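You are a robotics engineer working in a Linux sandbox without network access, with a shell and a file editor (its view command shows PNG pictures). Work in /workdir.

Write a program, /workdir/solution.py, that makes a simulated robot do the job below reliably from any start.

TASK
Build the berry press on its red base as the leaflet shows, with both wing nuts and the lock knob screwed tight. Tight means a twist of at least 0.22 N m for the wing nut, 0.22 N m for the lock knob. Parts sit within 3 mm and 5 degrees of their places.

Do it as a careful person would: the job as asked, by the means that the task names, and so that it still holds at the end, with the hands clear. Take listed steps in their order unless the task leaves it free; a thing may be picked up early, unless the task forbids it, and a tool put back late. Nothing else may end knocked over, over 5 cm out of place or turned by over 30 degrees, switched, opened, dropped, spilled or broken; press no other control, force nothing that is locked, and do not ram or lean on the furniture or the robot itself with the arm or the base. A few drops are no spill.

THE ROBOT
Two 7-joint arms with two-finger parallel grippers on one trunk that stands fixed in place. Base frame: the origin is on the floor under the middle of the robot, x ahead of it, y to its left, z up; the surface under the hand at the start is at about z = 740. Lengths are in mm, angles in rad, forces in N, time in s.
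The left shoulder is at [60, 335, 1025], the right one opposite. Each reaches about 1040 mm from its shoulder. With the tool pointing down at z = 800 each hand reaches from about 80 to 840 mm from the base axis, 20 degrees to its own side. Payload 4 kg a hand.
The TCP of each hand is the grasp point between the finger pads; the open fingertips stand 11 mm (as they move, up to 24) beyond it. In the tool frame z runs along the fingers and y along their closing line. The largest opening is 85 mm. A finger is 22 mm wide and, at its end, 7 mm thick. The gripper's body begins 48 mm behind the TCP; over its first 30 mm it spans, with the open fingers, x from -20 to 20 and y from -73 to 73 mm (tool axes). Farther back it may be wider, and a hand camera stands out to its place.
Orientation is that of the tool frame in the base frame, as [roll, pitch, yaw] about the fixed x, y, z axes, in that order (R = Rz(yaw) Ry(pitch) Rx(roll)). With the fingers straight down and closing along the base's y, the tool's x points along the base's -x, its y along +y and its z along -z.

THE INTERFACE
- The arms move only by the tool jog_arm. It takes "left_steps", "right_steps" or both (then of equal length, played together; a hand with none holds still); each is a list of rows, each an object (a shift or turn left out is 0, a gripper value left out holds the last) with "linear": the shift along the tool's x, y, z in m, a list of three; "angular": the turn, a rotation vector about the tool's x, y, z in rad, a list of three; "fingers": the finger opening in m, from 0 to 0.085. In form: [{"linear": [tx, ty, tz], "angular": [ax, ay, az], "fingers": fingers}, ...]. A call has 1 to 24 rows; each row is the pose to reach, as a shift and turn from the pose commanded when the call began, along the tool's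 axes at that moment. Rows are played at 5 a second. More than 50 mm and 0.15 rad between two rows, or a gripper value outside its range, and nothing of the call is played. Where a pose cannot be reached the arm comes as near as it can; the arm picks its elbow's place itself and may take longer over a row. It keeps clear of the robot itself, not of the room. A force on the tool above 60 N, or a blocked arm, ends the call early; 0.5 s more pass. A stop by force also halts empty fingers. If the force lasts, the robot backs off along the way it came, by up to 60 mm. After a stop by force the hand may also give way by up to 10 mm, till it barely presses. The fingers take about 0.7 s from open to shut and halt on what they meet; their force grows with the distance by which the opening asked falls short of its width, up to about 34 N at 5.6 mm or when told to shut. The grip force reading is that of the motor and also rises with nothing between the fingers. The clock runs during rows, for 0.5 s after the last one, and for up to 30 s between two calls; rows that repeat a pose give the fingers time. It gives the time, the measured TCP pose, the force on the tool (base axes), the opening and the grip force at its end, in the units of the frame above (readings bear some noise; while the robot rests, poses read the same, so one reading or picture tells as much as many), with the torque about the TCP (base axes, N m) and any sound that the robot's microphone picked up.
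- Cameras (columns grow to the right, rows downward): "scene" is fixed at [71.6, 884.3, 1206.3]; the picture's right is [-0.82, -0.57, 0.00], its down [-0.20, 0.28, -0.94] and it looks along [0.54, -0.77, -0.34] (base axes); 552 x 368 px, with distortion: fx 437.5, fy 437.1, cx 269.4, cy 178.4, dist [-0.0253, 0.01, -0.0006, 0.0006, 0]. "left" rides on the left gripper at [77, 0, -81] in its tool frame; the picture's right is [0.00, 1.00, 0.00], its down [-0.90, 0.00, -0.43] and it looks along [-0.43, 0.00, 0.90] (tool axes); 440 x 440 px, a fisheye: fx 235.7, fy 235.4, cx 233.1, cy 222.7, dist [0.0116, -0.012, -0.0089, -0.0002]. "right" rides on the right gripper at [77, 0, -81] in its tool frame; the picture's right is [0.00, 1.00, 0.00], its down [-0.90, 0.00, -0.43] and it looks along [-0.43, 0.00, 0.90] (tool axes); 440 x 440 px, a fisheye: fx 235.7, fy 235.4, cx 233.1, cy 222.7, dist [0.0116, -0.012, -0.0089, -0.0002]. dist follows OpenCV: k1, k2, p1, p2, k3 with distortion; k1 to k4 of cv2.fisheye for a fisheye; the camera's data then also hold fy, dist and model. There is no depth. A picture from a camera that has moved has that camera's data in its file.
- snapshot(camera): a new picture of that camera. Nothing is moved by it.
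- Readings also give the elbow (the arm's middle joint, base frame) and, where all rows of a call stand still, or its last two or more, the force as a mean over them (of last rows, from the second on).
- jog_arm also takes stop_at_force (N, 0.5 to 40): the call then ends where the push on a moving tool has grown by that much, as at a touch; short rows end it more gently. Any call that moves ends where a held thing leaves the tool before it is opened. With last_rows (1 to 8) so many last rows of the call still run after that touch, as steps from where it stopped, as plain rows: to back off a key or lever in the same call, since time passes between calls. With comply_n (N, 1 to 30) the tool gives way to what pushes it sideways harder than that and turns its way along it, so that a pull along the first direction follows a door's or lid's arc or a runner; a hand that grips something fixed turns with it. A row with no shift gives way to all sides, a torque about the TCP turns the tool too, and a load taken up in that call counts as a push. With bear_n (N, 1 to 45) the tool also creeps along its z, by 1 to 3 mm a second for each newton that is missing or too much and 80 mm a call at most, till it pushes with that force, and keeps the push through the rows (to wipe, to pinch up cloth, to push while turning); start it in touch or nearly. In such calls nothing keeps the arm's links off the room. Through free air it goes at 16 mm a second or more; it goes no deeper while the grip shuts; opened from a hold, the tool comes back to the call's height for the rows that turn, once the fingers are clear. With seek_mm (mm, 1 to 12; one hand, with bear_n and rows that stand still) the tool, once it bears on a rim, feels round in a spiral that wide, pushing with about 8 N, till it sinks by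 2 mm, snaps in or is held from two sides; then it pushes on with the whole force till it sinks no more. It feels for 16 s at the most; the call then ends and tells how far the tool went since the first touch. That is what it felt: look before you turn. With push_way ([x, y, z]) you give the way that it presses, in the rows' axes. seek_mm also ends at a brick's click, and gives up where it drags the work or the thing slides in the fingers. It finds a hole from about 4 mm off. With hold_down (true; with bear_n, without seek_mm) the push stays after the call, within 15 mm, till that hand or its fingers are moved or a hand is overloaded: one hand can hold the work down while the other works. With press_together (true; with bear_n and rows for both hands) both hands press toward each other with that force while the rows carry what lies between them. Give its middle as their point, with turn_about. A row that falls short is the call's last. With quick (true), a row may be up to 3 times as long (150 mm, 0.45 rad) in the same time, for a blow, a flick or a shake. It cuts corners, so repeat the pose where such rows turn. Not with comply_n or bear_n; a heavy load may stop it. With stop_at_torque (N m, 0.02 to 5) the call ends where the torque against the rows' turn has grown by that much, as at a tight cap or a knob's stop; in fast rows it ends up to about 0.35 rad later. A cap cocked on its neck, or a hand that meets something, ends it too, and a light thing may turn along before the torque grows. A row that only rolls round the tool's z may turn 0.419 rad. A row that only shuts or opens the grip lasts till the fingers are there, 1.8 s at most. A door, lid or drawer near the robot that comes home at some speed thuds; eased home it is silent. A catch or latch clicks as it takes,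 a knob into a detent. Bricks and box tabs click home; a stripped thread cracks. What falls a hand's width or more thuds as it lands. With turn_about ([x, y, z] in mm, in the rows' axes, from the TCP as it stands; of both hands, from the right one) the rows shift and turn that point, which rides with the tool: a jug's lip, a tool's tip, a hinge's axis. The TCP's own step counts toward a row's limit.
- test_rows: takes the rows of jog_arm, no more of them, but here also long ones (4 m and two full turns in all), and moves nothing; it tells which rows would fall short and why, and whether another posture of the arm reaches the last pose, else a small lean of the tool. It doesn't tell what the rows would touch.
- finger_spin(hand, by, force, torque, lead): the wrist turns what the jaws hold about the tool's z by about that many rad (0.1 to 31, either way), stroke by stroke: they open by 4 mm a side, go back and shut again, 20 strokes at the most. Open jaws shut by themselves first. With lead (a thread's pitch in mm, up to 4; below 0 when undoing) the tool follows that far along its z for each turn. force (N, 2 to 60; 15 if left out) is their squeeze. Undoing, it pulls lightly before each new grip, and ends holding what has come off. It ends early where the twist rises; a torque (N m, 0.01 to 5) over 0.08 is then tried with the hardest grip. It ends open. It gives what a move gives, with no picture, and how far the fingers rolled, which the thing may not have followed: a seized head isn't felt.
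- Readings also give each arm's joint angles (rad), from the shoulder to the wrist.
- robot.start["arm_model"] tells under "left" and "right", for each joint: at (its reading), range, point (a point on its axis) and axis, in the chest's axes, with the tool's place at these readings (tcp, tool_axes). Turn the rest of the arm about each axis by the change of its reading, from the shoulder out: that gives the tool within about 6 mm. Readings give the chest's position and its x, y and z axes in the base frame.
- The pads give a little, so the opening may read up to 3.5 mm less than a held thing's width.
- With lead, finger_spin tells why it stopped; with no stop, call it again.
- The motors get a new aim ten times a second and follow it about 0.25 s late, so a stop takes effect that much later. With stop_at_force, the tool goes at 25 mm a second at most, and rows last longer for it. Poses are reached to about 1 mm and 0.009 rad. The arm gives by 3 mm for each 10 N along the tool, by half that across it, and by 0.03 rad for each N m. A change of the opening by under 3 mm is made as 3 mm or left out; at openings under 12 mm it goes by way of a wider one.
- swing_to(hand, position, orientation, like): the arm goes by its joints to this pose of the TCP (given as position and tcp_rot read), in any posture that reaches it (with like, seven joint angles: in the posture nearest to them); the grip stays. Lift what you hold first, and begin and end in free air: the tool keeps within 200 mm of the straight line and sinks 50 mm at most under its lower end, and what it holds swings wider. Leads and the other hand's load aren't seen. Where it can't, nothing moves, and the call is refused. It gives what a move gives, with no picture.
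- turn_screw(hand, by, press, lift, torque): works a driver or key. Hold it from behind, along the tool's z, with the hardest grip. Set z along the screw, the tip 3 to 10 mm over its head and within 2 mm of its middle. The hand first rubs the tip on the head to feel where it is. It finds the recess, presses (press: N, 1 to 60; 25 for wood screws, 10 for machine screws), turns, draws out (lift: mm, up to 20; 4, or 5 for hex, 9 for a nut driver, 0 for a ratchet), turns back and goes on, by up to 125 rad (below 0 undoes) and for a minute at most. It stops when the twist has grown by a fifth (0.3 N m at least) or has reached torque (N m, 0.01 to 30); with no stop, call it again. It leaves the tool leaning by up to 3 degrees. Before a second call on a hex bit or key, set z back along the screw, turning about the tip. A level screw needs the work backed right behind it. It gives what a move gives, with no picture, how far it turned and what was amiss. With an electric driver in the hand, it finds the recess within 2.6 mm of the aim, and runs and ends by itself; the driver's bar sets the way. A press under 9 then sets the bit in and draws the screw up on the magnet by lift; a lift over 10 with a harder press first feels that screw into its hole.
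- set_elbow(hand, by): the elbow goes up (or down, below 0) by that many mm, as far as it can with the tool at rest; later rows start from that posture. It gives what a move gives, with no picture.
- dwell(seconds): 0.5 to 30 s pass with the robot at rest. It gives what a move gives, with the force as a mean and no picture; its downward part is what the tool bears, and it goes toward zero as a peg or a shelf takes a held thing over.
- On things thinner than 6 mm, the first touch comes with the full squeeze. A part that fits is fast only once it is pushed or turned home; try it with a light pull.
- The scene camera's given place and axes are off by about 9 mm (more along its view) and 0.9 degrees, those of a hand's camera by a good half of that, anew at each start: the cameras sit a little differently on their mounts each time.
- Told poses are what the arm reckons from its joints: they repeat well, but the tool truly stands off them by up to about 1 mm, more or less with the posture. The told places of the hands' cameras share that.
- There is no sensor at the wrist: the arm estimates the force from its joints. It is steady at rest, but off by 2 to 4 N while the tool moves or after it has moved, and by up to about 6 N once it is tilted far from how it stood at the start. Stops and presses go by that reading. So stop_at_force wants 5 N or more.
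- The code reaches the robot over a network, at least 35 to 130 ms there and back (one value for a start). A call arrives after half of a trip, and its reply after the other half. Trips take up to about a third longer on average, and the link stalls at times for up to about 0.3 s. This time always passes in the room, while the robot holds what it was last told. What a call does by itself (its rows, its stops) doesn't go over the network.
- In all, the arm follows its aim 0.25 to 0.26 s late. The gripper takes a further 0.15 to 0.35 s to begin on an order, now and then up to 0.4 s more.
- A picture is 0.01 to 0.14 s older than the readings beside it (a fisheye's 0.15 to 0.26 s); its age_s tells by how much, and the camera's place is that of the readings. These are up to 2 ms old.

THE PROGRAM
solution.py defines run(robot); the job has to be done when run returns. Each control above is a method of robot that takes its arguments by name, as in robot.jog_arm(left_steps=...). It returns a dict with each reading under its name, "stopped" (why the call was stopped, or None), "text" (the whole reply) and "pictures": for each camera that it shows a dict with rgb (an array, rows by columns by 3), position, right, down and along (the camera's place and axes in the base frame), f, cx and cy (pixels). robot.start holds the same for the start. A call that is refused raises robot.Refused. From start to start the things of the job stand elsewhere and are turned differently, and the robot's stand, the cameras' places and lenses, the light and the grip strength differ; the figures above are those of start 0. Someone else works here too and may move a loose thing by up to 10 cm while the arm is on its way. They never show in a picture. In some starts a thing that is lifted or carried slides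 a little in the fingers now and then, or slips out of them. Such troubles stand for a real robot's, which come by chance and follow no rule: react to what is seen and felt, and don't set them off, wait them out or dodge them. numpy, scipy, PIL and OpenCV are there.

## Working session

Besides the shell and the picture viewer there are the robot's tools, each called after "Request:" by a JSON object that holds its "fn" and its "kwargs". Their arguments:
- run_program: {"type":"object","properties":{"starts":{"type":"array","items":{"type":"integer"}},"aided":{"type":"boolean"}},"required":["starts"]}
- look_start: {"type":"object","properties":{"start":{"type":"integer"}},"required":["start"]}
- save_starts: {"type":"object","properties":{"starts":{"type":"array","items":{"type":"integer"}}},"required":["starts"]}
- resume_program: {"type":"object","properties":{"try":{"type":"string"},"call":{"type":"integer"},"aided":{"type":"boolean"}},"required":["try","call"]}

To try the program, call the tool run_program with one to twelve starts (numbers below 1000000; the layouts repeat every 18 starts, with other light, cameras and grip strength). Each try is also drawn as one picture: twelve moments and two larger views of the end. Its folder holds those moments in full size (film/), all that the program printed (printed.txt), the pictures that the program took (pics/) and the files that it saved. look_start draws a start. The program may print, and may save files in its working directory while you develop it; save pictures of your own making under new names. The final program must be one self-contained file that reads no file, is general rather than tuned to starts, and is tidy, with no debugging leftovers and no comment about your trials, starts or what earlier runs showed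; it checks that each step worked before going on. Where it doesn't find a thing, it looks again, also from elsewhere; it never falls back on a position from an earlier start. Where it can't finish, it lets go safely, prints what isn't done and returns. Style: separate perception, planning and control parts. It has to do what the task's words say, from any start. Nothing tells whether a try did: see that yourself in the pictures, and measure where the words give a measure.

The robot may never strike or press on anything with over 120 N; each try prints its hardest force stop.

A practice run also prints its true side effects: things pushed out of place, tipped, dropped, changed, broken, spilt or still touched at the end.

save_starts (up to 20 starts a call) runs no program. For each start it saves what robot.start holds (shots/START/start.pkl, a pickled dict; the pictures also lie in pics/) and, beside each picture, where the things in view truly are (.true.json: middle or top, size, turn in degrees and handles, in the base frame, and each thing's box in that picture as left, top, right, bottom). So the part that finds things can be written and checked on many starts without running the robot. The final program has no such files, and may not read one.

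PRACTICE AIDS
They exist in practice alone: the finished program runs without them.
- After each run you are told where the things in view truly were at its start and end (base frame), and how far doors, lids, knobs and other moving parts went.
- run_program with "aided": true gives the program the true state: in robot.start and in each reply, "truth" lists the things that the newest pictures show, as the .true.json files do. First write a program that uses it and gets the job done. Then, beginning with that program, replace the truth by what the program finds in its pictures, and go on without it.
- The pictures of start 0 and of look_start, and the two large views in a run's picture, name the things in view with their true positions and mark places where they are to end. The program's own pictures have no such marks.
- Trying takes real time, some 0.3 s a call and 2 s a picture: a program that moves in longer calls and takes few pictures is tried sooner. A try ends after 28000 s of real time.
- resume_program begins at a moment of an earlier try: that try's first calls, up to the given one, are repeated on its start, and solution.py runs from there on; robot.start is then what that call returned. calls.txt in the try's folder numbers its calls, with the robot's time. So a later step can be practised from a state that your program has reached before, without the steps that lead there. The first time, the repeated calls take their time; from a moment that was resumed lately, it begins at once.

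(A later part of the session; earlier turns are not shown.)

```bash
cd /workdir && cat src/b_models.py
```

```text
# ======================================================================================
# Models: the parts of the press, the things around it and the gripper (mm)
# ======================================================================================

TABLE_Z = 740.0
TABLE_HALF = np.array([350.0, 609.0])
SLOT_RADIUS, SLOT_TOP, FLOOR = 57.0, 63.0, 40.0
POST_X, POST_SHOULDER, POST_TOP = 106.0, 190.0, 218.0
BAR_HEIGHT = POST_SHOULDER - 16
NUT_ROLL = 0.36  # how far a nut on its side rolls till a wing meets the table
HALF_TURN = pose(turn=Z * np.pi)


class Kind:
    """A sort of thing: its shape, its colour at the `core` points (or on a `cap` that shows while it stands),
    how it can lie on the table (`rests`) or on other things (`leans`), and the poses of itself that
    look the same (`twins`; `round` about z) or much alike (`mistakes`)."""

    def __init__(self, name, shape, tint, core, rests=((0, 0, 0),), leans=(), twins=(), mistakes=(), round=False, cap=None):
        self.name, self.shape, self.tint, self.mistakes, self.round, self.cap = name, shape, tint, mistakes, round, cap
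        self.core = np.reshape(core, (-1, 3)).astype(float)
        self.corners = np.vstack(shape.solids)
        self.low, self.high = self.corners.min(0), self.corners.max(0)
        self.middle = (self.low + self.high) / 2
        self.radius = norm(self.corners - self.middle).max()
        self.skin = np.vstack([self.corners, shape.marks[:, :3], shape.outline(np.array([1e4, 0, 0]))[0]])
        self.twins = [np.eye(4)] + list(twins)
        self.rests = [self.laid(pose(turn=turn)) for turn in rests]
        self.leans = [shifted(self.laid(pose(turn=turn) @ self.rests[0]), Z * up) for turn, up in leans]

    def laid(self, T):
        """The pose T with the thing's middle over the origin and its lowest point at z = 0."""
        middle = carry(T, self.middle)
        return shifted(T, [-middle[0], -middle[1], -carry(T, self.corners)[:, 2].min()])

    def tinted(self, T):
        """The points at which the thing shows its colour in the pose T."""
        if self.tint is None or self.cap is not None and T[2, 2] < 0.5:
            return np.zeros((0, 3))
        return carry(T, self.core if self.cap is None else self.cap)


def lattice(xs, ys, zs):
    return np.stack(np.meshgrid(xs, ys, zs), -1).reshape(-1, 3)


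def along_x(shape, z):
    return shape.moved(pose([0, 0, z], Y * np.pi / 2))


def base_kind():
    tan = np.tan(np.pi / 8)
    side = [[[r, s * r * tan, z] for r, s in ((47.4, -1), (47.4, 1), (67.2, 1), (67.2, -1))] for z in (FLOOR, SLOT_TOP)]
    slot = (Shape([np.vstack(side)]) + lines(side[1][:2]) + lines(side[1][2:])
            + lines(oblong(50.7, 63.2, -18.3, 18.3, SLOT_TOP), 5, True))
    tray = drum(87, 33, FLOOR, sides=24).plain() + tube(82.7, 87, FLOOR, 52) + ring(82.7, 52, 8) + ring(87, 52, 8)
    post = drum(8, 50, POST_SHOULDER, 8) + drum(3.6, POST_SHOULDER, POST_TOP, 3)
    post = post.moved(pose([POST_X, 0, 0])) + box(84, 122, -14, 14, 30, 50).plain()
    leg = Shape([np.vstack([circle(10.5, 0, 8) + 97 * X, oblong(57, 79, -10, 10, 33)])]).moved(pose(turn=Z * np.pi / 4))
    lip = np.array([[-16, -84, 38], [-9, -109, 37], [9, -109, 37], [16, -84, 38]], float)
    spout = Shape([np.vstack([lip, lip - 6 * Z])]) + lines(lip)
    core = np.vstack([circle(65, 60, 8), lattice([-118, -94, 94, 118], [-9, 9], [45]), lattice([-5, 5], [-104, -96], [35])])
    shape = slot.repeated(8) + tray + post.repeated(2) + leg.repeated(4) + spout
    return Kind('base', shape, 'red', core)


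def stave_kind():
    body = [oblong(-6, 6, -18, 18, z) for z in (-53.5, 53.5)]
    ends = [oblong(-4, 4, -16, 16, z) for z in (-57.5, 57.5)]
    shape = Shape([np.vstack(body + ends)]) + lines(ends[0], 5, True) + lines(ends[1], 5, True)
    shape = sum((lines(pair) for pair in zip(*body)), shape + lines(body[0], 7, True) + lines(body[1], 7, True))
    over = pose(turn=X * np.pi)
    leans = [(Y * 0.13, 0), (Y * 0.27, 0), (Y * 0.43, 0), (X * 0.4, 0), (X * 0.9, 0),
             (Y * 0, 12), (Y * 0.15, 12), (Y * 0, 23), (Y * 0, 32)]
    return Kind('stave', shape, 'oak', lattice([0], [-11, 11], np.linspace(-48, 48, 6)),
                rests=[Y * np.pi / 2, X * np.pi / 2, (0, 0, 0)], leans=leans, twins=[HALF_TURN, over, over @ HALF_TURN],
                mistakes=[pose(turn=Z * roll) for roll in (-0.5, 0.5)] + [pose(Z * by) for by in (-14, 14)])


def hoop_kind():
    shape = (tube(54.5, 71.5, 19, 23, 24) + tube(69, 72.3, 0, 19, 24)
             + ring(54.5, 23) + ring(71.5, 23) + ring(72.3, 0, 10))
    return Kind('hoop', shape, 'steel', circle(63, 22, 12), leans=[(Y * 0.12, 0), (Y * 0.3, 0), (Y * 0, 32)], round=True)


def sleeve_kind():
    wall = drum(46.5, 0, 125)
    shape = tube(43, 46.5, 0, 125, 24) + Shape(marks=wall.marks, rounds=wall.rounds) + ring(43, 125) + ring(43, 0)
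    return Kind('sleeve', shape, None, np.vstack([circle(44.7, z, 6) for z in (5, 120)]), rests=[(0, 0, 0), Y * np.pi / 2],
                twins=[pose(Z * 125, X * np.pi)], round=True)


def plunger_kind():
    stem = drum(15.3, 15, 125)
    shape = drum(41.7, 0, 15, sides=24) + Shape(stem.solids, rounds=stem.rounds) + drum(16, 125, 128, 3)
    core = np.vstack([circle(25, 8, 6), lattice([0], [0], [35, 65, 95, 120])])
    return Kind('plunger', shape, 'steel', core, rests=[(0, 0, 0), Y * 1.8], leans=[(Y * 1.57, 0), (Y * 1.3, 0)],
                mistakes=[pose(Z * by) for by in (-36, -24, -12, 12, 24, 36)], round=True, cap=circle(7, 128, 4))


def crossbar_kind():
    holes = ring(4.3, 31, 2).moved(pose([POST_X, 0, 0])).repeated(2)
    spindle = (drum(7, 0, 16) + drum(13, 31, 41, 3) + drum(7, 41, 66) + drum(11, 66, 70, 3)
               + box(-5, 5, -5, 5, 70, 85) + drum(3, 85, 99, 3))
    core = lattice([-90, -65, -40, 40, 65, 90, -117, 117], [-7, 7], [25])
    return Kind('crossbar', box(-121, 121, -15, 15, 16, 31, 7) + holes + spindle, 'red', core,
                rests=[(0, 0, 0), X * np.pi / 2], twins=[HALF_TURN],
                leans=[(X * 0, 10), (X * 0.25, 6), (X * 0.6, 0), (Y * 0.13, 0)],
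                mistakes=[turned(np.eye(4), X * k * np.pi / 4, 23.5 * Z) for k in range(1, 8)])


def nut_kind():
    outline = [(8.6, 3.4), (18.5, 8.1), (21.8, 20.7), (16.8, 24.5), (8.4, 13)]
    faces = [[[x, y, z] for x, z in outline] for y in (-1.7, 1.7)]
    wing = Shape([np.vstack(faces)]) + lines(faces[0], 2.5) + lines(faces[1], 2.5)
    shape = drum(9.2, 0, 13, 2.5, 16) + ring(4.5, 0, 2.5) + ring(4.5, 13, 2.5) + wing.repeated(2)
    core = [[x * s, 0, z] for x, z in ((5, 3), (6, 9), (13, 10), (16, 14), (17, 19)) for s in (-1, 1)]
    on_side = [(pose(turn=X * np.pi / 2) @ pose(turn=Z * roll))[:3, :3] for roll in (0, NUT_ROLL, -NUT_ROLL)]
    return Kind('wing nut', shape, 'brass', core, rests=[*on_side, (0, 0, 0), X * np.pi], twins=[HALF_TURN])


def handle_kind():
    rod = along_x(drum(3.8, 11.5, 50), 9.25)
    arm = Shape(rod.solids, rounds=rod.rounds) + ball(9, [58, 0, 9.25])
    hole = lines(oblong(-5.2, 5.2, -5.2, 5.2, 0), 3, True) + lines(oblong(-5.2, 5.2, -5.2, 5.2, 18.5), 3, True)
    core = np.vstack([lattice([-8, 8], [-8, 8], [12]), lattice([-61, -55, 55, 61], [-3, 3], [9.25])])
    over = pose([0, 0, 18.5], X * np.pi)
    return Kind('handle', box(-11.5, 11.5, -11.5, 11.5, 0, 18.5, 4) + hole + arm.repeated(2), 'black', core,
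                rests=[(0, 0, 0), X * np.pi / 2], leans=[(Y * 0.1, 0), (Y * 0.3, 0), (Y * 0, 32)],
                twins=[HALF_TURN, over, over @ HALF_TURN])


def knob_kind():
    dome = Shape([np.vstack([circle(14.4, 24.1, 12), circle(7, 27.5, 12)])])
    core = np.vstack([circle(10, 20, 6), [[0, 0, 20], [0, 0, 5]]])
    return Kind('lock knob', drum(7.7, 0, 13.8, 3) + drum(14.4, 13.8, 24.1, 3) + dome, 'black', core,
                rests=[(0, 0, 0), X * np.pi, Y * 1.12], round=True)


def rack_kind():
    socket = box(-12.5, 12.5, -24.4, 24.4, 9.6, 31.6).plain()
    socket += lines(oblong(-12.5, 12.5, -24.4, 24.4, 31.6), 9, True) + lines(oblong(-7.3, 7.3, -19.3, 19.3, 31.6), 9, True)
    sockets = (socket.moved(pose(at)) for at in lattice([-63, -21, 21, 63], [-34, 34], [0]))
    return Kind('rack', sum(sockets, box(-81.5, 81.5, -62, 62, 0, 9.6, 12)), None,
                lattice([-70, 0, 70], [-50, 0, 50], [5]), twins=[HALF_TURN])


def rest_kind():
    shape = box(-81, 81, -24, 24, 0, 5) + box(59, 81, -24, 24, 5, 25).repeated(2)
    return Kind('rest', shape, None, lattice([-70, -25, 25, 70], [-18, 18], [3]), twins=[HALF_TURN])


def leaflet_kind():
    sheet = pose([0, 0, 19], Y * 0.59)
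    edges = lines([[0, -210, 150], [0, -210, 0], [0, 210, 0], [0, 210, 150]], 15).moved(sheet)
    stand = np.vstack([oblong(0, 170, -210, 210, 0), carry(sheet, lattice([0], [-210, 210], [0, 297]))])
    return Kind('leaflet', Shape([stand]) + edges, 'steel', carry(sheet, lattice([0], [-200, -105, 0, 105, 200], [8, 95])))


def table_kind():
    x, y = TABLE_HALF
    strips = lines([[-x, 560, 0], [x, 560, 0]], 15).repeated(2)
    return Kind('table', box(-x, x, -y, y, -30, 0).plain() + lines(oblong(-x, x, -y, y, 0), 15, True) + strips, None, [0, 0, -9])


BASE, STAVE, HOOP, SLEEVE, PLUNGER = base_kind(), stave_kind(), hoop_kind(), sleeve_kind(), plunger_kind()
CROSSBAR, NUT, HANDLE, KNOB = crossbar_kind(), nut_kind(), handle_kind(), knob_kind()
RACK, REST, LEAFLET, TABLE = rack_kind(), rest_kind(), leaflet_kind(), table_kind()
FRAME = Kind('frame', BASE.shape + CROSSBAR.shape.moved(pose(Z * BAR_HEIGHT)), 'red', BASE.core)
STOCK = {BASE: 1, HOOP: 1, CROSSBAR: 1, SLEEVE: 1, PLUNGER: 1, RACK: 1, HANDLE: 1, KNOB: 1, NUT: 2, STAVE: 8, REST: 1}


def fingertip(width):
    """How far the fingertips stand beyond the TCP at this opening."""
    return np.sqrt(57.5 ** 2 - (37 - (85.4 - width) / 2) ** 2) - 33


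def finger_links(width):
    """One finger's links as (y, z) end points with their half widths in x."""
    y, tip = width / 2, fingertip(width)
    elbow = np.interp(width, [0, 36, 56, 85], [55, 60, 62, 62]), np.interp(width, [0, 36, 56, 85], [-62, -72, -77, -87])
    return [((y + 13, tip - 42), (y + 26, tip - 50), 14), ((y + 26, tip - 52), elbow, 14),
            ((13, -77), (y + 7.5, tip - 44.5), 19.5), (elbow, (31, -84), 14)]


@functools.lru_cache(maxsize=None)
def gripper_shape(width):
    """The part of the gripper that can hide things from a camera, in the tool frame."""
    y, tip = width / 2, fingertip(width)
    solids = [lattice([-11, 11], [y, y + 7], [tip - 37.5, tip]), lattice([-8, 8], [y + 6, y + 13.5], [tip - 45, tip - 6])]
    for a, b, half in finger_links(width):
        solids.append(np.array([[x, end[0] + dy, end[1] + dz] for x in (-half, half) for end in (a, b)
                                for dy, dz, _ in circle(6.5, 0, 6)]))
    palm = np.vstack([oblong(-15, 15, -23, 23, -48), oblong(-22, 22, -42, 42, -80), oblong(-38, 38, -42, 42, -105)])
    return Shape(solids).repeated(2) + Shape([palm]) + drum(45, -330, -105).plain()
```

```bash
cd /workdir && cat dev/lk.py | head -60; cat dev/data.py | head -30
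```

```text
from data import *
import sol
from sol import *
KINDS={k.name:k for k in [*STOCK,LEAFLET,TABLE]}
def looks(run):
    d=glob.glob(f'/workdir/runs/{run}')[0]; out=[]
    with open(d+'/looks.pkl','rb') as f:
        while True:
            try: L=pickle.load(f)
            except EOFError: break
            v=View.__new__(View); v.__dict__.update(L['view']); v.rgb=cv2.imdecode(v.rgb,1); v.margin=0.; L['view']=v
            L['things']=[Thing(KINDS[t[0]],t[1]) for t in L['things']]; out.append(L)
    return out
def true_of(L,kind,near):
    c=[t for t in L['truth'] if NAMES.get(t['name'].split()[-1])==kind.name]
    return min(c,key=lambda t:norm(t['centre']-near)) if c else None
def sheet(ims,cols,name):
    while len(ims)%cols: ims.append(0*ims[0])
    cv2.imwrite('/workdir/view/'+name+'.png',np.vstack([np.hstack(ims[i:i+cols]) for i in range(0,len(ims),cols)]))
def label(im,s): cv2.putText(im,str(s),(4,16),0,.5,(0,255,255),1,cv2.LINE_AA); return im
def state(run,call=10**9):
    d=glob.glob(f'/workdir/runs/{run}')[0]
    n=max(k for k in (int(f.split('_')[-1][:-4]) for f in glob.glob(d+'/state_*.pkl')) if k<=call)
    st=pickle.load(open(f'{d}/state_{n}.pkl','rb')); st['T']=[]
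    for nme,T,su,co,sh in st['things']:
        t=Thing(KINDS[nme],T); t.support,t.colour,t.shown=su,co,sh; st['T'].append(t)
    st['tab']=Thing(TABLE,st['table']); return st
def pics(run,a,b,st,width=85):
    """views of the pictures between two calls"""
    d=glob.glob(f'/workdir/runs/{run}')[0]; out=[]
    rows=[l.split() for l in open(d+'/calls.log') if ' snapshot ' in l]
    files=sorted((int(f.split('/')[-1].split('_')[0]),f) for f in glob.glob(d+'/pics/*.json') if 'true' not in f)
    for r,(n,f) in zip(rows,[x for x in files if x[0]]):
        n=int(r[0])
        if a<=n<=b:
            p=json.load(open(f)); p['rgb']=cv2.imread(f[:-4]+'png')[...,::-1].copy(); side='left' in f.split('/')[-1]
            tool=told_pose(p)@inverse(CAMERA); v=View(p,tool@st['arms'][1-side][0],[(width,tool)]); v.gain=st['arms'][1-side][1]; v.balance(st['table']); v.n=n; out.append(v)
    return out
import sys,pickle,glob,json,time; sys.path.insert(0,'/workdir/dev')
import numpy as np
np.set_printoptions(suppress=True,precision=2,linewidth=200)
SURVEYS={int(d.split('start')[1]):d for d in glob.glob('/workdir/runs/00[45]_start*')}
NAMES={'base':'base','stave':'stave','hoop':'hoop','sleeve':'sleeve','plunger':'plunger','crossbar':'crossbar','nut':'wing nut','handle':'handle','knob':'lock knob','rack':'rack','rest':'rest'}
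def truth(s):
    T={}
    for f in glob.glob(f'/workdir/shots/{s}/pics/*.true.json'):
        d=json.load(open(f))
        for t in (d if isinstance(d,list) else d.get('things',d)): T[(t['name'],tuple(t['centre']))]=t
    return [dict(t,kind=NAMES[t['name'].split()[-1]]) for t in T.values()]
def store(s): return pickle.load(open(SURVEYS[s]+'/store.pkl','rb'))
def start(s): return pickle.load(open(f'/workdir/shots/{s}/start.pkl','rb'))
def survey(s):
    import sol,os
    st=store(s); f=f'/workdir/dev/cache_mount{s}.pkl'
    if os.path.exists(f): M=pickle.load(open(f,'rb'))
    else:
        M={k:sol.calibrate_mount([x['pic'] for x in st if x['side']==k]) for k in('left','right')}; pickle.dump(M,open(f,'wb'))
    x,y,yaw=pickle.load(open(SURVEYS[s]+'/table.pkl','rb')); table=sol.pose([x,y,740],sol.Z*yaw); V=[]
    for x in st:
        T=sol.pose(x['p'],x['R']); v=sol.View(x['pic'],sol.camera_pose(x['pic'],T,M[x['side']]),[(85,T)]); v.balance(table); v.name=x['name']; v.side=x['side']; V.append(v)
    return table,V
def overlay(view,things,centre=None,span=200,size=440,others=()):
    import sol,cv2
    if centre is None: M=np.eye(3)[:2]*size/440
    else:
        c=view.project(np.array(centre,float)); k=size/(span*235/np.linalg.norm(view.eye-centre)); M=np.array([[k,0,size/2-k*c[0]],[0,k,size/2-k*c[1]]])
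    im=cv2.warpAffine(np.clip(view.rgb*view.gain,0,255).astype(np.uint8)[...,::-1],M,(size,size),flags=cv2.INTER_CUBIC)
    for i,t in enumerate(things):
```

```bash
cd /workdir && sed -n 1,400p src/d_planning.py
```

```text
# ======================================================================================
# Planning: arm postures, grasps, free room, and routes
# ======================================================================================

SIDES = ('left', 'right')
UPPER_ARM, FOREARM, WRIST_TO_TCP, LONGEST_REACH = 420.8, 314.4, 309.5, 723.0
SWIVELS = np.array([0.0, 0.45, -0.45, 0.9, -0.9])
STEP, TURN, ROLL = 43.0, 0.128, 0.39
STAND_OFF, LIFT, HOVER = 75.0, 60.0, 14.0
TRAVEL_HEIGHTS = (0, 110, 190, 260, 320, 380)
HOPELESS = 9.0


def skew(v):
    return np.cross(np.eye(3), v)


def zyz_angles(R):
    """Both sets of angles that give R as turns about z, y and z."""
    first = np.stack([np.arctan2(R[..., 1, 2], R[..., 0, 2]), np.arccos(np.clip(R[..., 2, 2], -1, 1)),
                      np.arctan2(R[..., 2, 1], -R[..., 2, 0])], -1)
    return first, first * [1, -1, 1] + np.where(first > 0, -np.pi, np.pi) * [1, 0, 1]


class Chain:
    """An arm's kinematics."""

    def __init__(self, start, side):
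        model = start['arm_model'][side]
        chest = pose(start['chest position'], np.array(start['chest axes'], float).T)
        self.told, (self.low, self.high) = np.array(model['at']), np.array(model['range']).T
        self.points, self.axes = carry(chest, model['point']), unit(model['axis']) @ chest[:3, :3].T
        self.tool = chest @ aimed(model['tcp'], model['tool_axes'][2], np.array(model['tool_axes'][0]))
        tool, points, axes = (part[0] for part in self.forward(np.zeros((1, 7))))
        self.shoulder, self.upright_tool = points[1], tool[:3, :3]
        self.signs = np.sign([axis @ (Y if k % 2 else Z) for k, axis in enumerate(axes)])

    def forward(self, postures):
        """Tool poses, and points on the joints' axes with those axes."""
        turn = postures - self.told
        T = np.tile(np.eye(4), (len(postures), 1, 1))
        points, axes = np.zeros((2, len(postures), 7, 3))
        for k, (point, axis) in enumerate(zip(self.points, self.axes)):
            points[:, k], axes[:, k] = T[:, :3, :3] @ point + T[:, :3, 3], T[:, :3, :3] @ axis
            K, angle = skew(axis), turn[:, k, None, None]
            T[:, :3, :3] = T[:, :3, :3] @ (np.eye(3) + np.sin(angle) * K + (1 - np.cos(angle)) * (K @ K))
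            T[:, :3, 3] = points[:, k] - T[:, :3, :3] @ point
        return T @ self.tool, points, axes

    def stretch(self, tools):
        return norm(backed(tools, WRIST_TO_TCP)[..., :3, 3] - self.shoulder)

    def postures(self, tools):
        """For each tool pose, a posture per elbow swivel and wrist side, and its strain (inf: out of reach)."""
        line = (backed(tools, WRIST_TO_TCP)[:, :3, 3] - self.shoulder)[:, None]
        far, u = norm(line), unit(line)
        bend = np.arccos(np.clip((far ** 2 - UPPER_ARM ** 2 - FOREARM ** 2) / (2 * UPPER_ARM * FOREARM), -1, 1))
        lift = np.arctan2(FOREARM * np.sin(bend), UPPER_ARM + FOREARM * np.cos(bend))[..., None]
        up = unit(Z - u * u[..., 2:])
        out = up * np.cos(SWIVELS)[:, None] + np.cross(u, up) * np.sin(SWIVELS)[:, None]
        across = np.cross(out, u)

        def frame(angle):
            return np.stack([u * np.sin(angle) - out * np.cos(angle), across, u * np.cos(angle) + out * np.sin(angle)], -1)

        one, other = zyz_angles(frame(lift))
        shoulder = np.where(abs(one[..., 2:]) < abs(other[..., 2:]), one, other)
        arm = np.concatenate([shoulder, np.broadcast_to(bend[..., None], shoulder.shape[:2] + (1,))], -1)
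        wrists = zyz_angles(frame(lift - bend[..., None]).swapaxes(-1, -2) @ (tools[:, None, :3, :3] @ self.upright_tool.T))
        q = np.concatenate([np.concatenate([arm, wrist], -1) for wrist in wrists], 1) * self.signs
        room = np.minimum(q - self.low, self.high - q)
        strain = (ramp(room, 0.5, 0.1) ** 2).sum(-1) * 0.6 + ramp(far, 670, LONGEST_REACH) ** 2 + np.tile(SWIVELS, 2) ** 2
        return q, np.where((room.min(-1) > 0.1) & (far < LONGEST_REACH), strain + 0.15 * abs(q[..., 4]), np.inf)

    def slack(self, postures):
        """How far the joints stay from their limits."""
        return np.minimum(postures - self.low, self.high - postures).min()

    def elbows(self, postures):
        pan, lean = (postures * self.signs).T[:2]
        return self.shoulder + UPPER_ARM * np.column_stack([np.sin(lean) * np.cos(pan), np.sin(lean) * np.sin(pan), np.cos(lean)])

    def nearer(self, posture, tool, share=1.0):
        """The posture after one least step toward a tool pose, and how far off it was before."""
        T, points, axes = (part[0] for part in self.forward(posture[None]))
        error = np.r_[(tool - T)[:3, 3] / 1000, turn_between(T, tool)]
        J = np.hstack([np.cross(axes, T[:3, 3] - points) / 1000, axes]).T
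        return posture + share * J.T @ np.linalg.solve(J @ J.T + 1e-5 * np.eye(6), error), norm(error)

    def arc(self, vias, start, goal):
        """Postures and tool poses from start to goal when all joints turn evenly from via to via."""
        spent = np.r_[0, np.cumsum(abs(np.diff(vias, axis=0)).max(1) + 1e-6)]
        share = np.linspace(0, 1, int(spent[-1] / 0.06) + 3)
        postures = np.column_stack([np.interp(share * spent[-1], spent, joint) for joint in np.transpose(vias)])
        tools = self.forward(postures)[0]
        tools = shifted(tools, np.outer(1 - share, (start - tools[0])[:3, 3]) + np.outer(share, (goal - tools[-1])[:3, 3]))
        return postures, np.concatenate([[start], tools[1:-1], [goal]])

    def track(self, posture, tools):
        """The postures that the arm takes as it follows tool poses, or None where it would fall short."""
        path = [posture]
        for tool in self.forward(posture[None])[0] @ inverse(tools[0]) @ tools[1:]:
            for share in (0.5, 1, 1):
                posture, error = self.nearer(posture, tool, share)
            if error > 0.01 or self.slack(posture) < 0.04 or posture[3] < 0.25 or abs(posture - path[-1]).max() > 0.6:
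                return None
            path.append(posture)

    def arm_balls(self, postures):
        """Middles of balls that hold the upper arm and the forearm."""
        _, points, _ = self.forward(postures)
        shoulder, elbow, wrist = points[:, 1:2], points[:, 3:4], points[:, 5:6]
        share = np.linspace(0, 1, 6)[:, None]
        return np.concatenate([shoulder + (elbow - shoulder) * share[2:], elbow + (wrist - elbow) * share[1:]], 1)


ARM_RADIUS = 56.0


@functools.lru_cache(maxsize=None)
def gripper_balls(width):
    """Balls (middle, radius) that fill the hand, in the tool frame."""
    y, tip = width / 2, fingertip(width)
    groups = [(lattice([-11, -5.5, 0, 5.5, 11], [y, y + 7], [tip]), 0), (lattice([-11, 11], [y, y + 7], tip - np.arange(4, 25, 4)), 0),
              (lattice([-7.5, -2.5, 2.5, 7.5], [y + 3.5], tip - np.arange(3.5, 36, 6)), 3.5),
              (lattice([-3, 3], [y + 8.5], tip - np.arange(11, 42, 7)), 5)]
    for a, b, half in finger_links(width):
        groups.append(([[x, *spot] for x in (7 - half, half - 7) for spot in np.linspace(a, b, 4)], 8))
    groups += [(np.array(points) * [1, -1, 1], radius) for points, radius in groups]
    groups += [(lattice([0], [-9, 9], [-63]), 15), (lattice([0], [-20, 20], [-80]), 24),
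               (lattice([0], [0], np.arange(-112, -250, -26)), 44), (lattice([0], [0], [-275, -310]), 52),
               (lattice([-40], [0], [-95, -112]), 22), ([[82, 0, -97]], 24), ([[62, 0, -110], [45, 0, -120]], 15),
               (lattice([56], [-25, 0, 25], [-155]), 26)]
    return np.vstack([np.column_stack([points, np.full(len(points), radius)]) for points, radius in groups])


class Grasps:
    """Tool poses in a thing's frame, with the width that is held, the opening round it and a cost."""

    def __init__(self, poses, widths, openings, costs):
        self.poses, self.widths, self.openings, self.costs = map(np.array, (poses, widths, openings, costs))

    def drawn_back(self, by):
        return Grasps(backed(self.poses, by), self.widths, self.openings, self.costs + 0.6 * by)

    def only(self, rows):
        return Grasps(self.poses[rows], self.widths[rows], self.openings[rows], self.costs[rows])


def pinches(kind, spots, closing, ahead, width, tilts, depths, plays=(12,), wanted_area=120, cost=0.0):
    """Grasps that close along an axis on spots of a thing; tilts (degrees) turn the fingers about that axis,
    depths say how far the tips pass the spot, plays how much wider the fingers come."""
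    tip = fingertip(width)
    pad = lattice(np.arange(-9.75, 10, 1.5), [width / 2 - 0.9], tip - np.arange(1.25, 30, 1.5))
    rows = []
    for spot, tilt, depth in itertools.product(spots, np.radians(tilts), depths):
        z = Rotation.from_rotvec(closing * tilt).apply(ahead)
        for side in (1, -1):
            G = aimed(spot + z * (depth - tip), z, np.cross(side * closing, z))
            area = min((kind.shape.gap(carry(G, pad * [1, s, 1]), 0, 1) < 0).sum() * 2.25 for s in (1, -1))
            for play in plays if area > 0.4 * wanted_area else ():
                balls = gripper_balls(width + play)
                points = np.vstack([carry(backed(G, back), balls[:, :3]) for back in (0, 12)])
                if kind.shape.gap(points, np.tile(balls[:, 3], 2), 2).min() > 1.5:
                    rows.append((G, width, width + play, cost + 3 * ramp(area, wanted_area, 0) ** 2 * 2 + ramp(play, 14, 0)))
    return rows


def in_sight(points, width):
    """Which points, given in the tool frame, the hand's camera sees."""
    return (unit(points - CAMERA[:3, 3]) @ CAMERA[:3, 2] > 0.66) & ~gripper_shape(width).hides(points, CAMERA[:3, 3])


@functools.lru_cache(maxsize=None)
def grasps_of(kind):
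    """The grasps on a kind of thing, leaving out those that its symmetry repeats."""
    def upright(rows, tilt_cost):
        return [(G, width, opening, cost + tilt_cost * np.arccos(np.clip(-G[2, 2], -1, 1))) for G, width, opening, cost in rows]

    few, many = [0, -12, 12, -24, 24, -36, 36], [0, 12, 24, 36, 48, 60, 75, 90]
    if kind is STAVE:
        rows = (pinches(kind, [Z * 55], Y, -Z, 36, range(0, 40, 10), (6, 9, 14), (7, 14))
                + pinches(kind, [Z * 46], X, -Z, 12, range(0, 90, 10), (8, 14), (10,), 240)
                + pinches(kind, [Z * 0, Z * 25], X, -Z, 12, (60, 90), (8,), (10,), 240))
        for tilt in (20, 30, 38, 45, 52, 60, 70, 80, 90):
            corner = 11 * heading(np.radians(tilt))
            spots = [X * (corner[0] - 4.2) + Z * (corner[1] + lowest) for lowest in (46, 42, 37, 31, 24, 10, -11)]
            rows += pinches(kind, spots, Y, -Z, 36, [tilt], [0], (7, 14))
        foot = lattice([-6, 6], [-18, 18], [-50, -65, -80])
        rows = [(G, width, opening, cost + 1.5 * (1 - in_sight(carry(inverse(G), foot), width).mean())
                 + 2 * ramp(norm((G @ CAMERA)[:2, 3]), 70, 20)) for G, width, opening, cost in rows]
    elif kind is HOOP:
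        rows = upright(pinches(kind, [X * 62.8 + Z * 21], X, -Z, 19, few, (6, 8), (12,), 12), 1)
    elif kind is SLEEVE:
        rows = upright(pinches(kind, [X * 44.2 + Z * 121], X, -Z, 4.6, few + [-50, 50, -65, 65], (5, 8), (12,), 30), 1)
    elif kind is PLUNGER:
        rows = upright(pinches(kind, [Z * 116], X, -Z, 31, many, (6, 12), (8, 16), 90), 1)
    elif kind is CROSSBAR:
        rows = upright(pinches(kind, [Z * 78], X, -Z, 10, many[:5], (4, 6.5), (16,), 110)
                       + pinches(kind, [Z * 78], Y, -Z, 10, many[:5], (4, 6.5), (16,), 110, cost=0.6)
                       + pinches(kind, [Z * 53.5], X, -Z, 14, (90,), (5, 9), (18,), 100, cost=1.5)
                       + pinches(kind, [Z * 45], X, -Z, 26, (90,), (6, 9), (12,), 40, cost=0.8)
                       + pinches(kind, [Z * 46], X, -Z, 26, (80,), (6, 9), (12,), 40, cost=0.8), 1)
    elif kind is NUT:
        rows = upright(pinches(kind, [Z * 20.5], X, -Z, 43.6, (0, 12, 24, 156, 168, 180), (7, 10), (10,), 4), 1)
        for lean in (0, 8, -8, 16, -16, 25, -25, 35):
            spot = Y * (8.5 - 11 * abs(np.sin(np.radians(lean)))) + Z * (20.5 - 5 * np.sign(lean))
            level = pinches(kind, [spot], X, -Z, 43.6, [90 - lean], [0], (10,), 4, cost=abs(lean) / 5)
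            rolls = () if lean else (NUT_ROLL, -NUT_ROLL)
            rows += level + [(pose(turn=Z * roll) @ G, 42, 54, cost + 1) for G, _, _, cost in level for roll in rolls]
    elif kind is HANDLE:
        rolls = [Rotation.from_rotvec(X * roll).apply([Y, -Z]) for roll in (1.25, np.pi / 2, np.pi - 1.25)]
        rows = upright(pinches(kind, [Z * 9.25], Y, -Z, 23, many[:5], (2, 5, 7), (14,), 200)
                       + pinches(kind, [Z * 9.25], Z, -Y, 18.5, many[:3], (5, 8), (14,), 200), 1)
        rows += [row for y, z in rolls for row in pinches(kind, [X * 27 + Z * 9.25], y, z, 7.6, (0, 20), (7, 9), (10,), 40, cost=2)]
    else:
        rows = upright(pinches(kind, [Z * 19], X, -Z, 29, many + [110, 135, 160, 180], (4, 7), (14,), 50), 1)
        rows += pinches(kind, [Z * 15.5], X, -Z, 29, (118, 125, 132), (3, 5), (14,), 25, cost=3)
        rows = [(G, width, opening, cost + 2 * ramp(unit((G @ CAMERA)[:3, 3])[2], 0.8, 0.9)) for G, width, opening, cost in rows]
    return Grasps(*zip(*rows))


def turns_of(kind):
    """The turns of a thing in itself that leave it as good for a grasp or a seat."""
    return np.array([pose(turn=Z * k * np.pi / 12) @ twin for k in range(24 if kind.round else 1) for twin in kind.twins])


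class Seat:
    """Where a part goes: `on` what, how high over that thing's origin, how far above this it first
    meets the press (`entry`) and is clear of it all round, and where the hand may let go (the first is best)."""

    def __init__(self, on, height, entry, releases, clear=None):
        self.on, self.height, self.entry, self.releases = on, height, entry, releases
        self.clear = clear or entry + HOVER

    def places(self, seats, costs):
        """The poses in which to let go over these seats, their costs, and the rise from there to the hover."""
        places = np.concatenate([shifted(seats, Z * release) for release in self.releases])
        return places, np.concatenate([costs + k for k in range(len(self.releases))]), self.clear - self.releases[0]


SEATS = {STAVE: Seat(BASE, 97.5, 23, (13, 15.5), 128), HOOP: Seat(BASE, 136, 19, (7, 10)), SLEEVE: Seat(BASE, 40, 119, (5, 9)),
         PLUNGER: Seat(BASE, 40, 125, (1,)), CROSSBAR: Seat(BASE, BAR_HEIGHT, 28, (1,)), NUT: Seat(BASE, 213.75, 4.25, (0.5,)),
         HANDLE: Seat(CROSSBAR, 70, 29, (1,)), KNOB: Seat(CROSSBAR, 95.5, 3.5, (0.5,))}
PARTS = list(SEATS)


def seats_of(kind, carrier):
    if kind is STAVE:
        spots = [pose(turn=Z * k * np.pi / 4) @ pose(X * SLOT_RADIUS) for k in range(8)]
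    elif kind is NUT:
        spots = [pose(X * x, Z * k * np.pi / 8) for x in (POST_X, -POST_X) for k in range(8)]
    else:
        spots = [np.eye(4)]
    return shifted(carrier.pose @ np.array(spots), Z * SEATS[kind].height)


class Twist:
    """How a nut or knob is turned: how far it sinks, the height of its centre when it is down, the fingers' opening,
    how far their tips may pass that centre, the hand's possible rolls, and half a stroke.
    A fork turns about the tool's axis and is lifted between strokes; a grip turns about the thread's."""

    def __init__(self, sink, centre, opening, depths, rolls, window, fork):
        self.sink, self.centre, self.opening = sink, centre, opening
        self.depths, self.rolls, self.window, self.fork = depths, rolls, window, fork

    def turned(self, tool, centre, angle):
        return turned(tool, angle * (tool[:3, 2] if self.fork else -Z), centre)

    def rehearsal(self, tool, centre):
        """Poses that stand for all that the hand does."""
        there = [self.turned(tool, centre, angle) for angle in np.linspace(-self.window, self.window, 13)]
        back = [backed(T, 36 * self.fork) for T in there]
        return np.array(there[6:] + back[::-1] + there[:7] + [backed(tool, 45)])


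TWISTS = {NUT: Twist(8.25, 15, 25, (7.5, 5, 2.5), np.arange(8) * np.pi / 4, 1.95, True),
          KNOB: Twist(7, 23, 40, (13, 10), (0, np.pi), 0.9, False)}


def pushed(thing, contact, way, runs):
    """The poses of a thing that a fingertip pushes along the table, without slipping, by these runs."""
    T, poses = thing.pose, []
    spread = 0.7 * norm((carry(T, thing.kind.corners) - thing.middle)[:, :2]).max()
    for done, run in zip([0, *runs], runs):
        finger = contact + way * done
        lever = (finger - carry(T, thing.kind.middle)) * [1, 1, 0]
        spin = np.cross(lever, way) * (run - done) / (spread ** 2 + lever @ lever)
        T = shifted(turned(T, spin, finger), way * (run - done))
        poses.append(T)
    return np.array(poses)


class Ways:
    """A table of ways to have a hand at a thing; each column is an array."""

    def __init__(self, **columns):
        self.__dict__.update(columns)

    def __len__(self):
        return len(self.cost)

    def __bool__(self):
        return np.size(self.cost) > 0

    def __getitem__(self, rows):
        return Ways(**{name: column[rows] for name, column in self.__dict__.items()})

    def cheapest_first(self):
        return self[np.argsort(self.cost)[:np.isfinite(self.cost).sum()]]


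class Room:
    """What is known of the room: the table, the things on it, the walls round it, and the arms."""

    def __init__(self, table, arms):
        self.table, self.arms, self.things = table, arms, []
        self.floor, self.failures, self.shoved_from = TABLE_Z, [], []
        self.homes = {arm: self.parking(arm.chain) for arm in arms}

    def parking(self, chain):
        """A pose and posture in which an arm waits, as far out to its side as the walls allow."""
        for ahead, out in ((130, 210), (190, 150), (230, 70), (240, 0)):
            home = aimed(chain.shoulder + [ahead, out * np.sign(chain.shoulder[1]), 70], -Z, X)
            if self.hand_gap(home[None], 85, cap=60)[0] > 50:
                break
        return home, chain.postures(home[None])[0][0, 0]

    def without(self, *things):
        return [thing for thing in self.things if thing not in things]

    def gap(self, points, radii, skip=(), cap=8.0):
        """Free room round each of several sets of balls (the last two axes of `points` are one set).
        The table's height is known so well that the room over it counts double."""
        flat = points.reshape(-1, 3)
        radii = np.broadcast_to(radii, points.shape[:-1]).ravel()
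        x, y, _ = carry(inverse(self.table.pose), flat).T
        beside = np.maximum(abs(x) - TABLE_HALF[0], abs(y) - TABLE_HALF[1])
        walls = np.minimum(TABLE_HALF[0] - x, np.minimum(TABLE_HALF[1] + y, TABLE_HALF[1] + 200 - y))
        gaps = np.minimum(np.minimum(np.maximum(2 * (flat[:, 2] - self.floor) - radii, beside), walls) - radii, cap)
        for thing in self.without(*skip):
            gaps = np.minimum(gaps, thing.gap(flat, radii, cap))
        return gaps.reshape(points.shape[:-1]).min(-1)

    def hand_gap(self, tools, widths, skip=(), cap=8.0):
        gaps, widths = np.zeros(len(tools)), np.broadcast_to(widths, len(tools))
        for width in np.unique(widths):
            balls, rows = gripper_balls(width), np.nonzero(widths == width)[0]
            for part in np.array_split(rows, len(rows) // 400 + 1):
                gaps[part] = self.gap(carry(tools[part], balls[:, :3]), balls[:, 3], skip, cap)
        return gaps

    def arm_gap(self, arm, postures, tools, parked=False):
        """Free room round an arm's links, and between the arm with its hand and the rest of the robot,
        the other arm being where it is, or else parked."""
        other = self.arms[1 - self.arms.index(arm)]
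        tool, posture = self.homes[other] if parked else (other.pose, other.posture)
        hand = np.array([[0, 0, -z] for z in (20, 90, 160, 230)] + [[60, 0, -115]])
        mine = arm.chain.arm_balls(postures)
        theirs = np.vstack([other.chain.arm_balls(posture[None])[0], carry(tool, hand),
                            np.linspace(arm.chain.shoulder, other.chain.shoulder, 8)[1:] - Z * 150])
        apart = norm(np.concatenate([mine, carry(tools, hand)], 1)[:, :, None] - theirs).min((1, 2))
        return np.minimum(self.gap(mine, ARM_RADIUS, cap=60), apart - 2 * ARM_RADIUS - 15)

    def reachable(self, arm, tools, detours=()):
        """The easiest posture at each tool pose from which the arm can also go to its detours, and its strain."""
        postures, strains, choice = np.zeros((len(tools), 7)), np.full(len(tools), np.inf), np.zeros(len(tools), int)
        rows = np.nonzero(np.max([arm.chain.stretch(T) for T in (tools, *detours)], axis=0) < LONGEST_REACH)[0]
        if len(rows):
            q, strain = arm.chain.postures(tools[rows])
            for T in detours:
                there, more = arm.chain.postures(T[rows])
                strain = np.where(abs(there - q).max(-1) < 1.2, np.maximum(strain, more), np.inf)
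            fine = np.nonzero(np.isfinite(strain))
            wall = carry(inverse(self.table.pose), arm.chain.elbows(q[fine]))[:, 1] + TABLE_HALF[1]
            strain[fine] += np.where(wall > ARM_RADIUS + 25, ramp(wall, 170, 80), np.inf)
            best = strain.argmin(1)
            postures[rows], strains[rows] = q[np.arange(len(q)), best], strain.min(1)
            choice[rows] = best
        for T in (tools, *detours[:1]):
            rows = np.nonzero(np.isfinite(strains))[0]
            if len(rows):
                there = arm.chain.postures(T[rows])[0][np.arange(len(rows)), choice[rows]]
                gap = self.arm_gap(arm, there, T[rows], parked=True)
                strains[rows] += np.where(gap > 20, ramp(gap, 60, 20), np.inf)
        for failure in self.failures:
            strains += 3 * ramp(norm(tools[:, :3, 3] - failure[:3, 3]), 40, 15) * ramp(norm(norm((tools - failure)[:, :3, :3])), 0.7, 0.2)
        return postures, strains

    def ways(self, kind, places, costs, grasps, *demands, **more):
        """All free ways to hold a thing at some places, cheapest first."""
        turns = turns_of(kind)
        place, turn, grasp = np.indices((len(places), len(turns), len(grasps.poses))).reshape(3, -1)
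        body = (places[:, None] @ turns)[place, turn]
        tool = body @ grasps.poses[grasp]
        low = carry(tool, [[0, 0, -112], [82, 0, -97]])[..., 2] - [44, 24]
        cost = grasps.costs[grasp] / 2 + np.array(costs)[place] + np.arccos(np.clip(-tool[:, 2, 2], -1, 1)) ** 2
```

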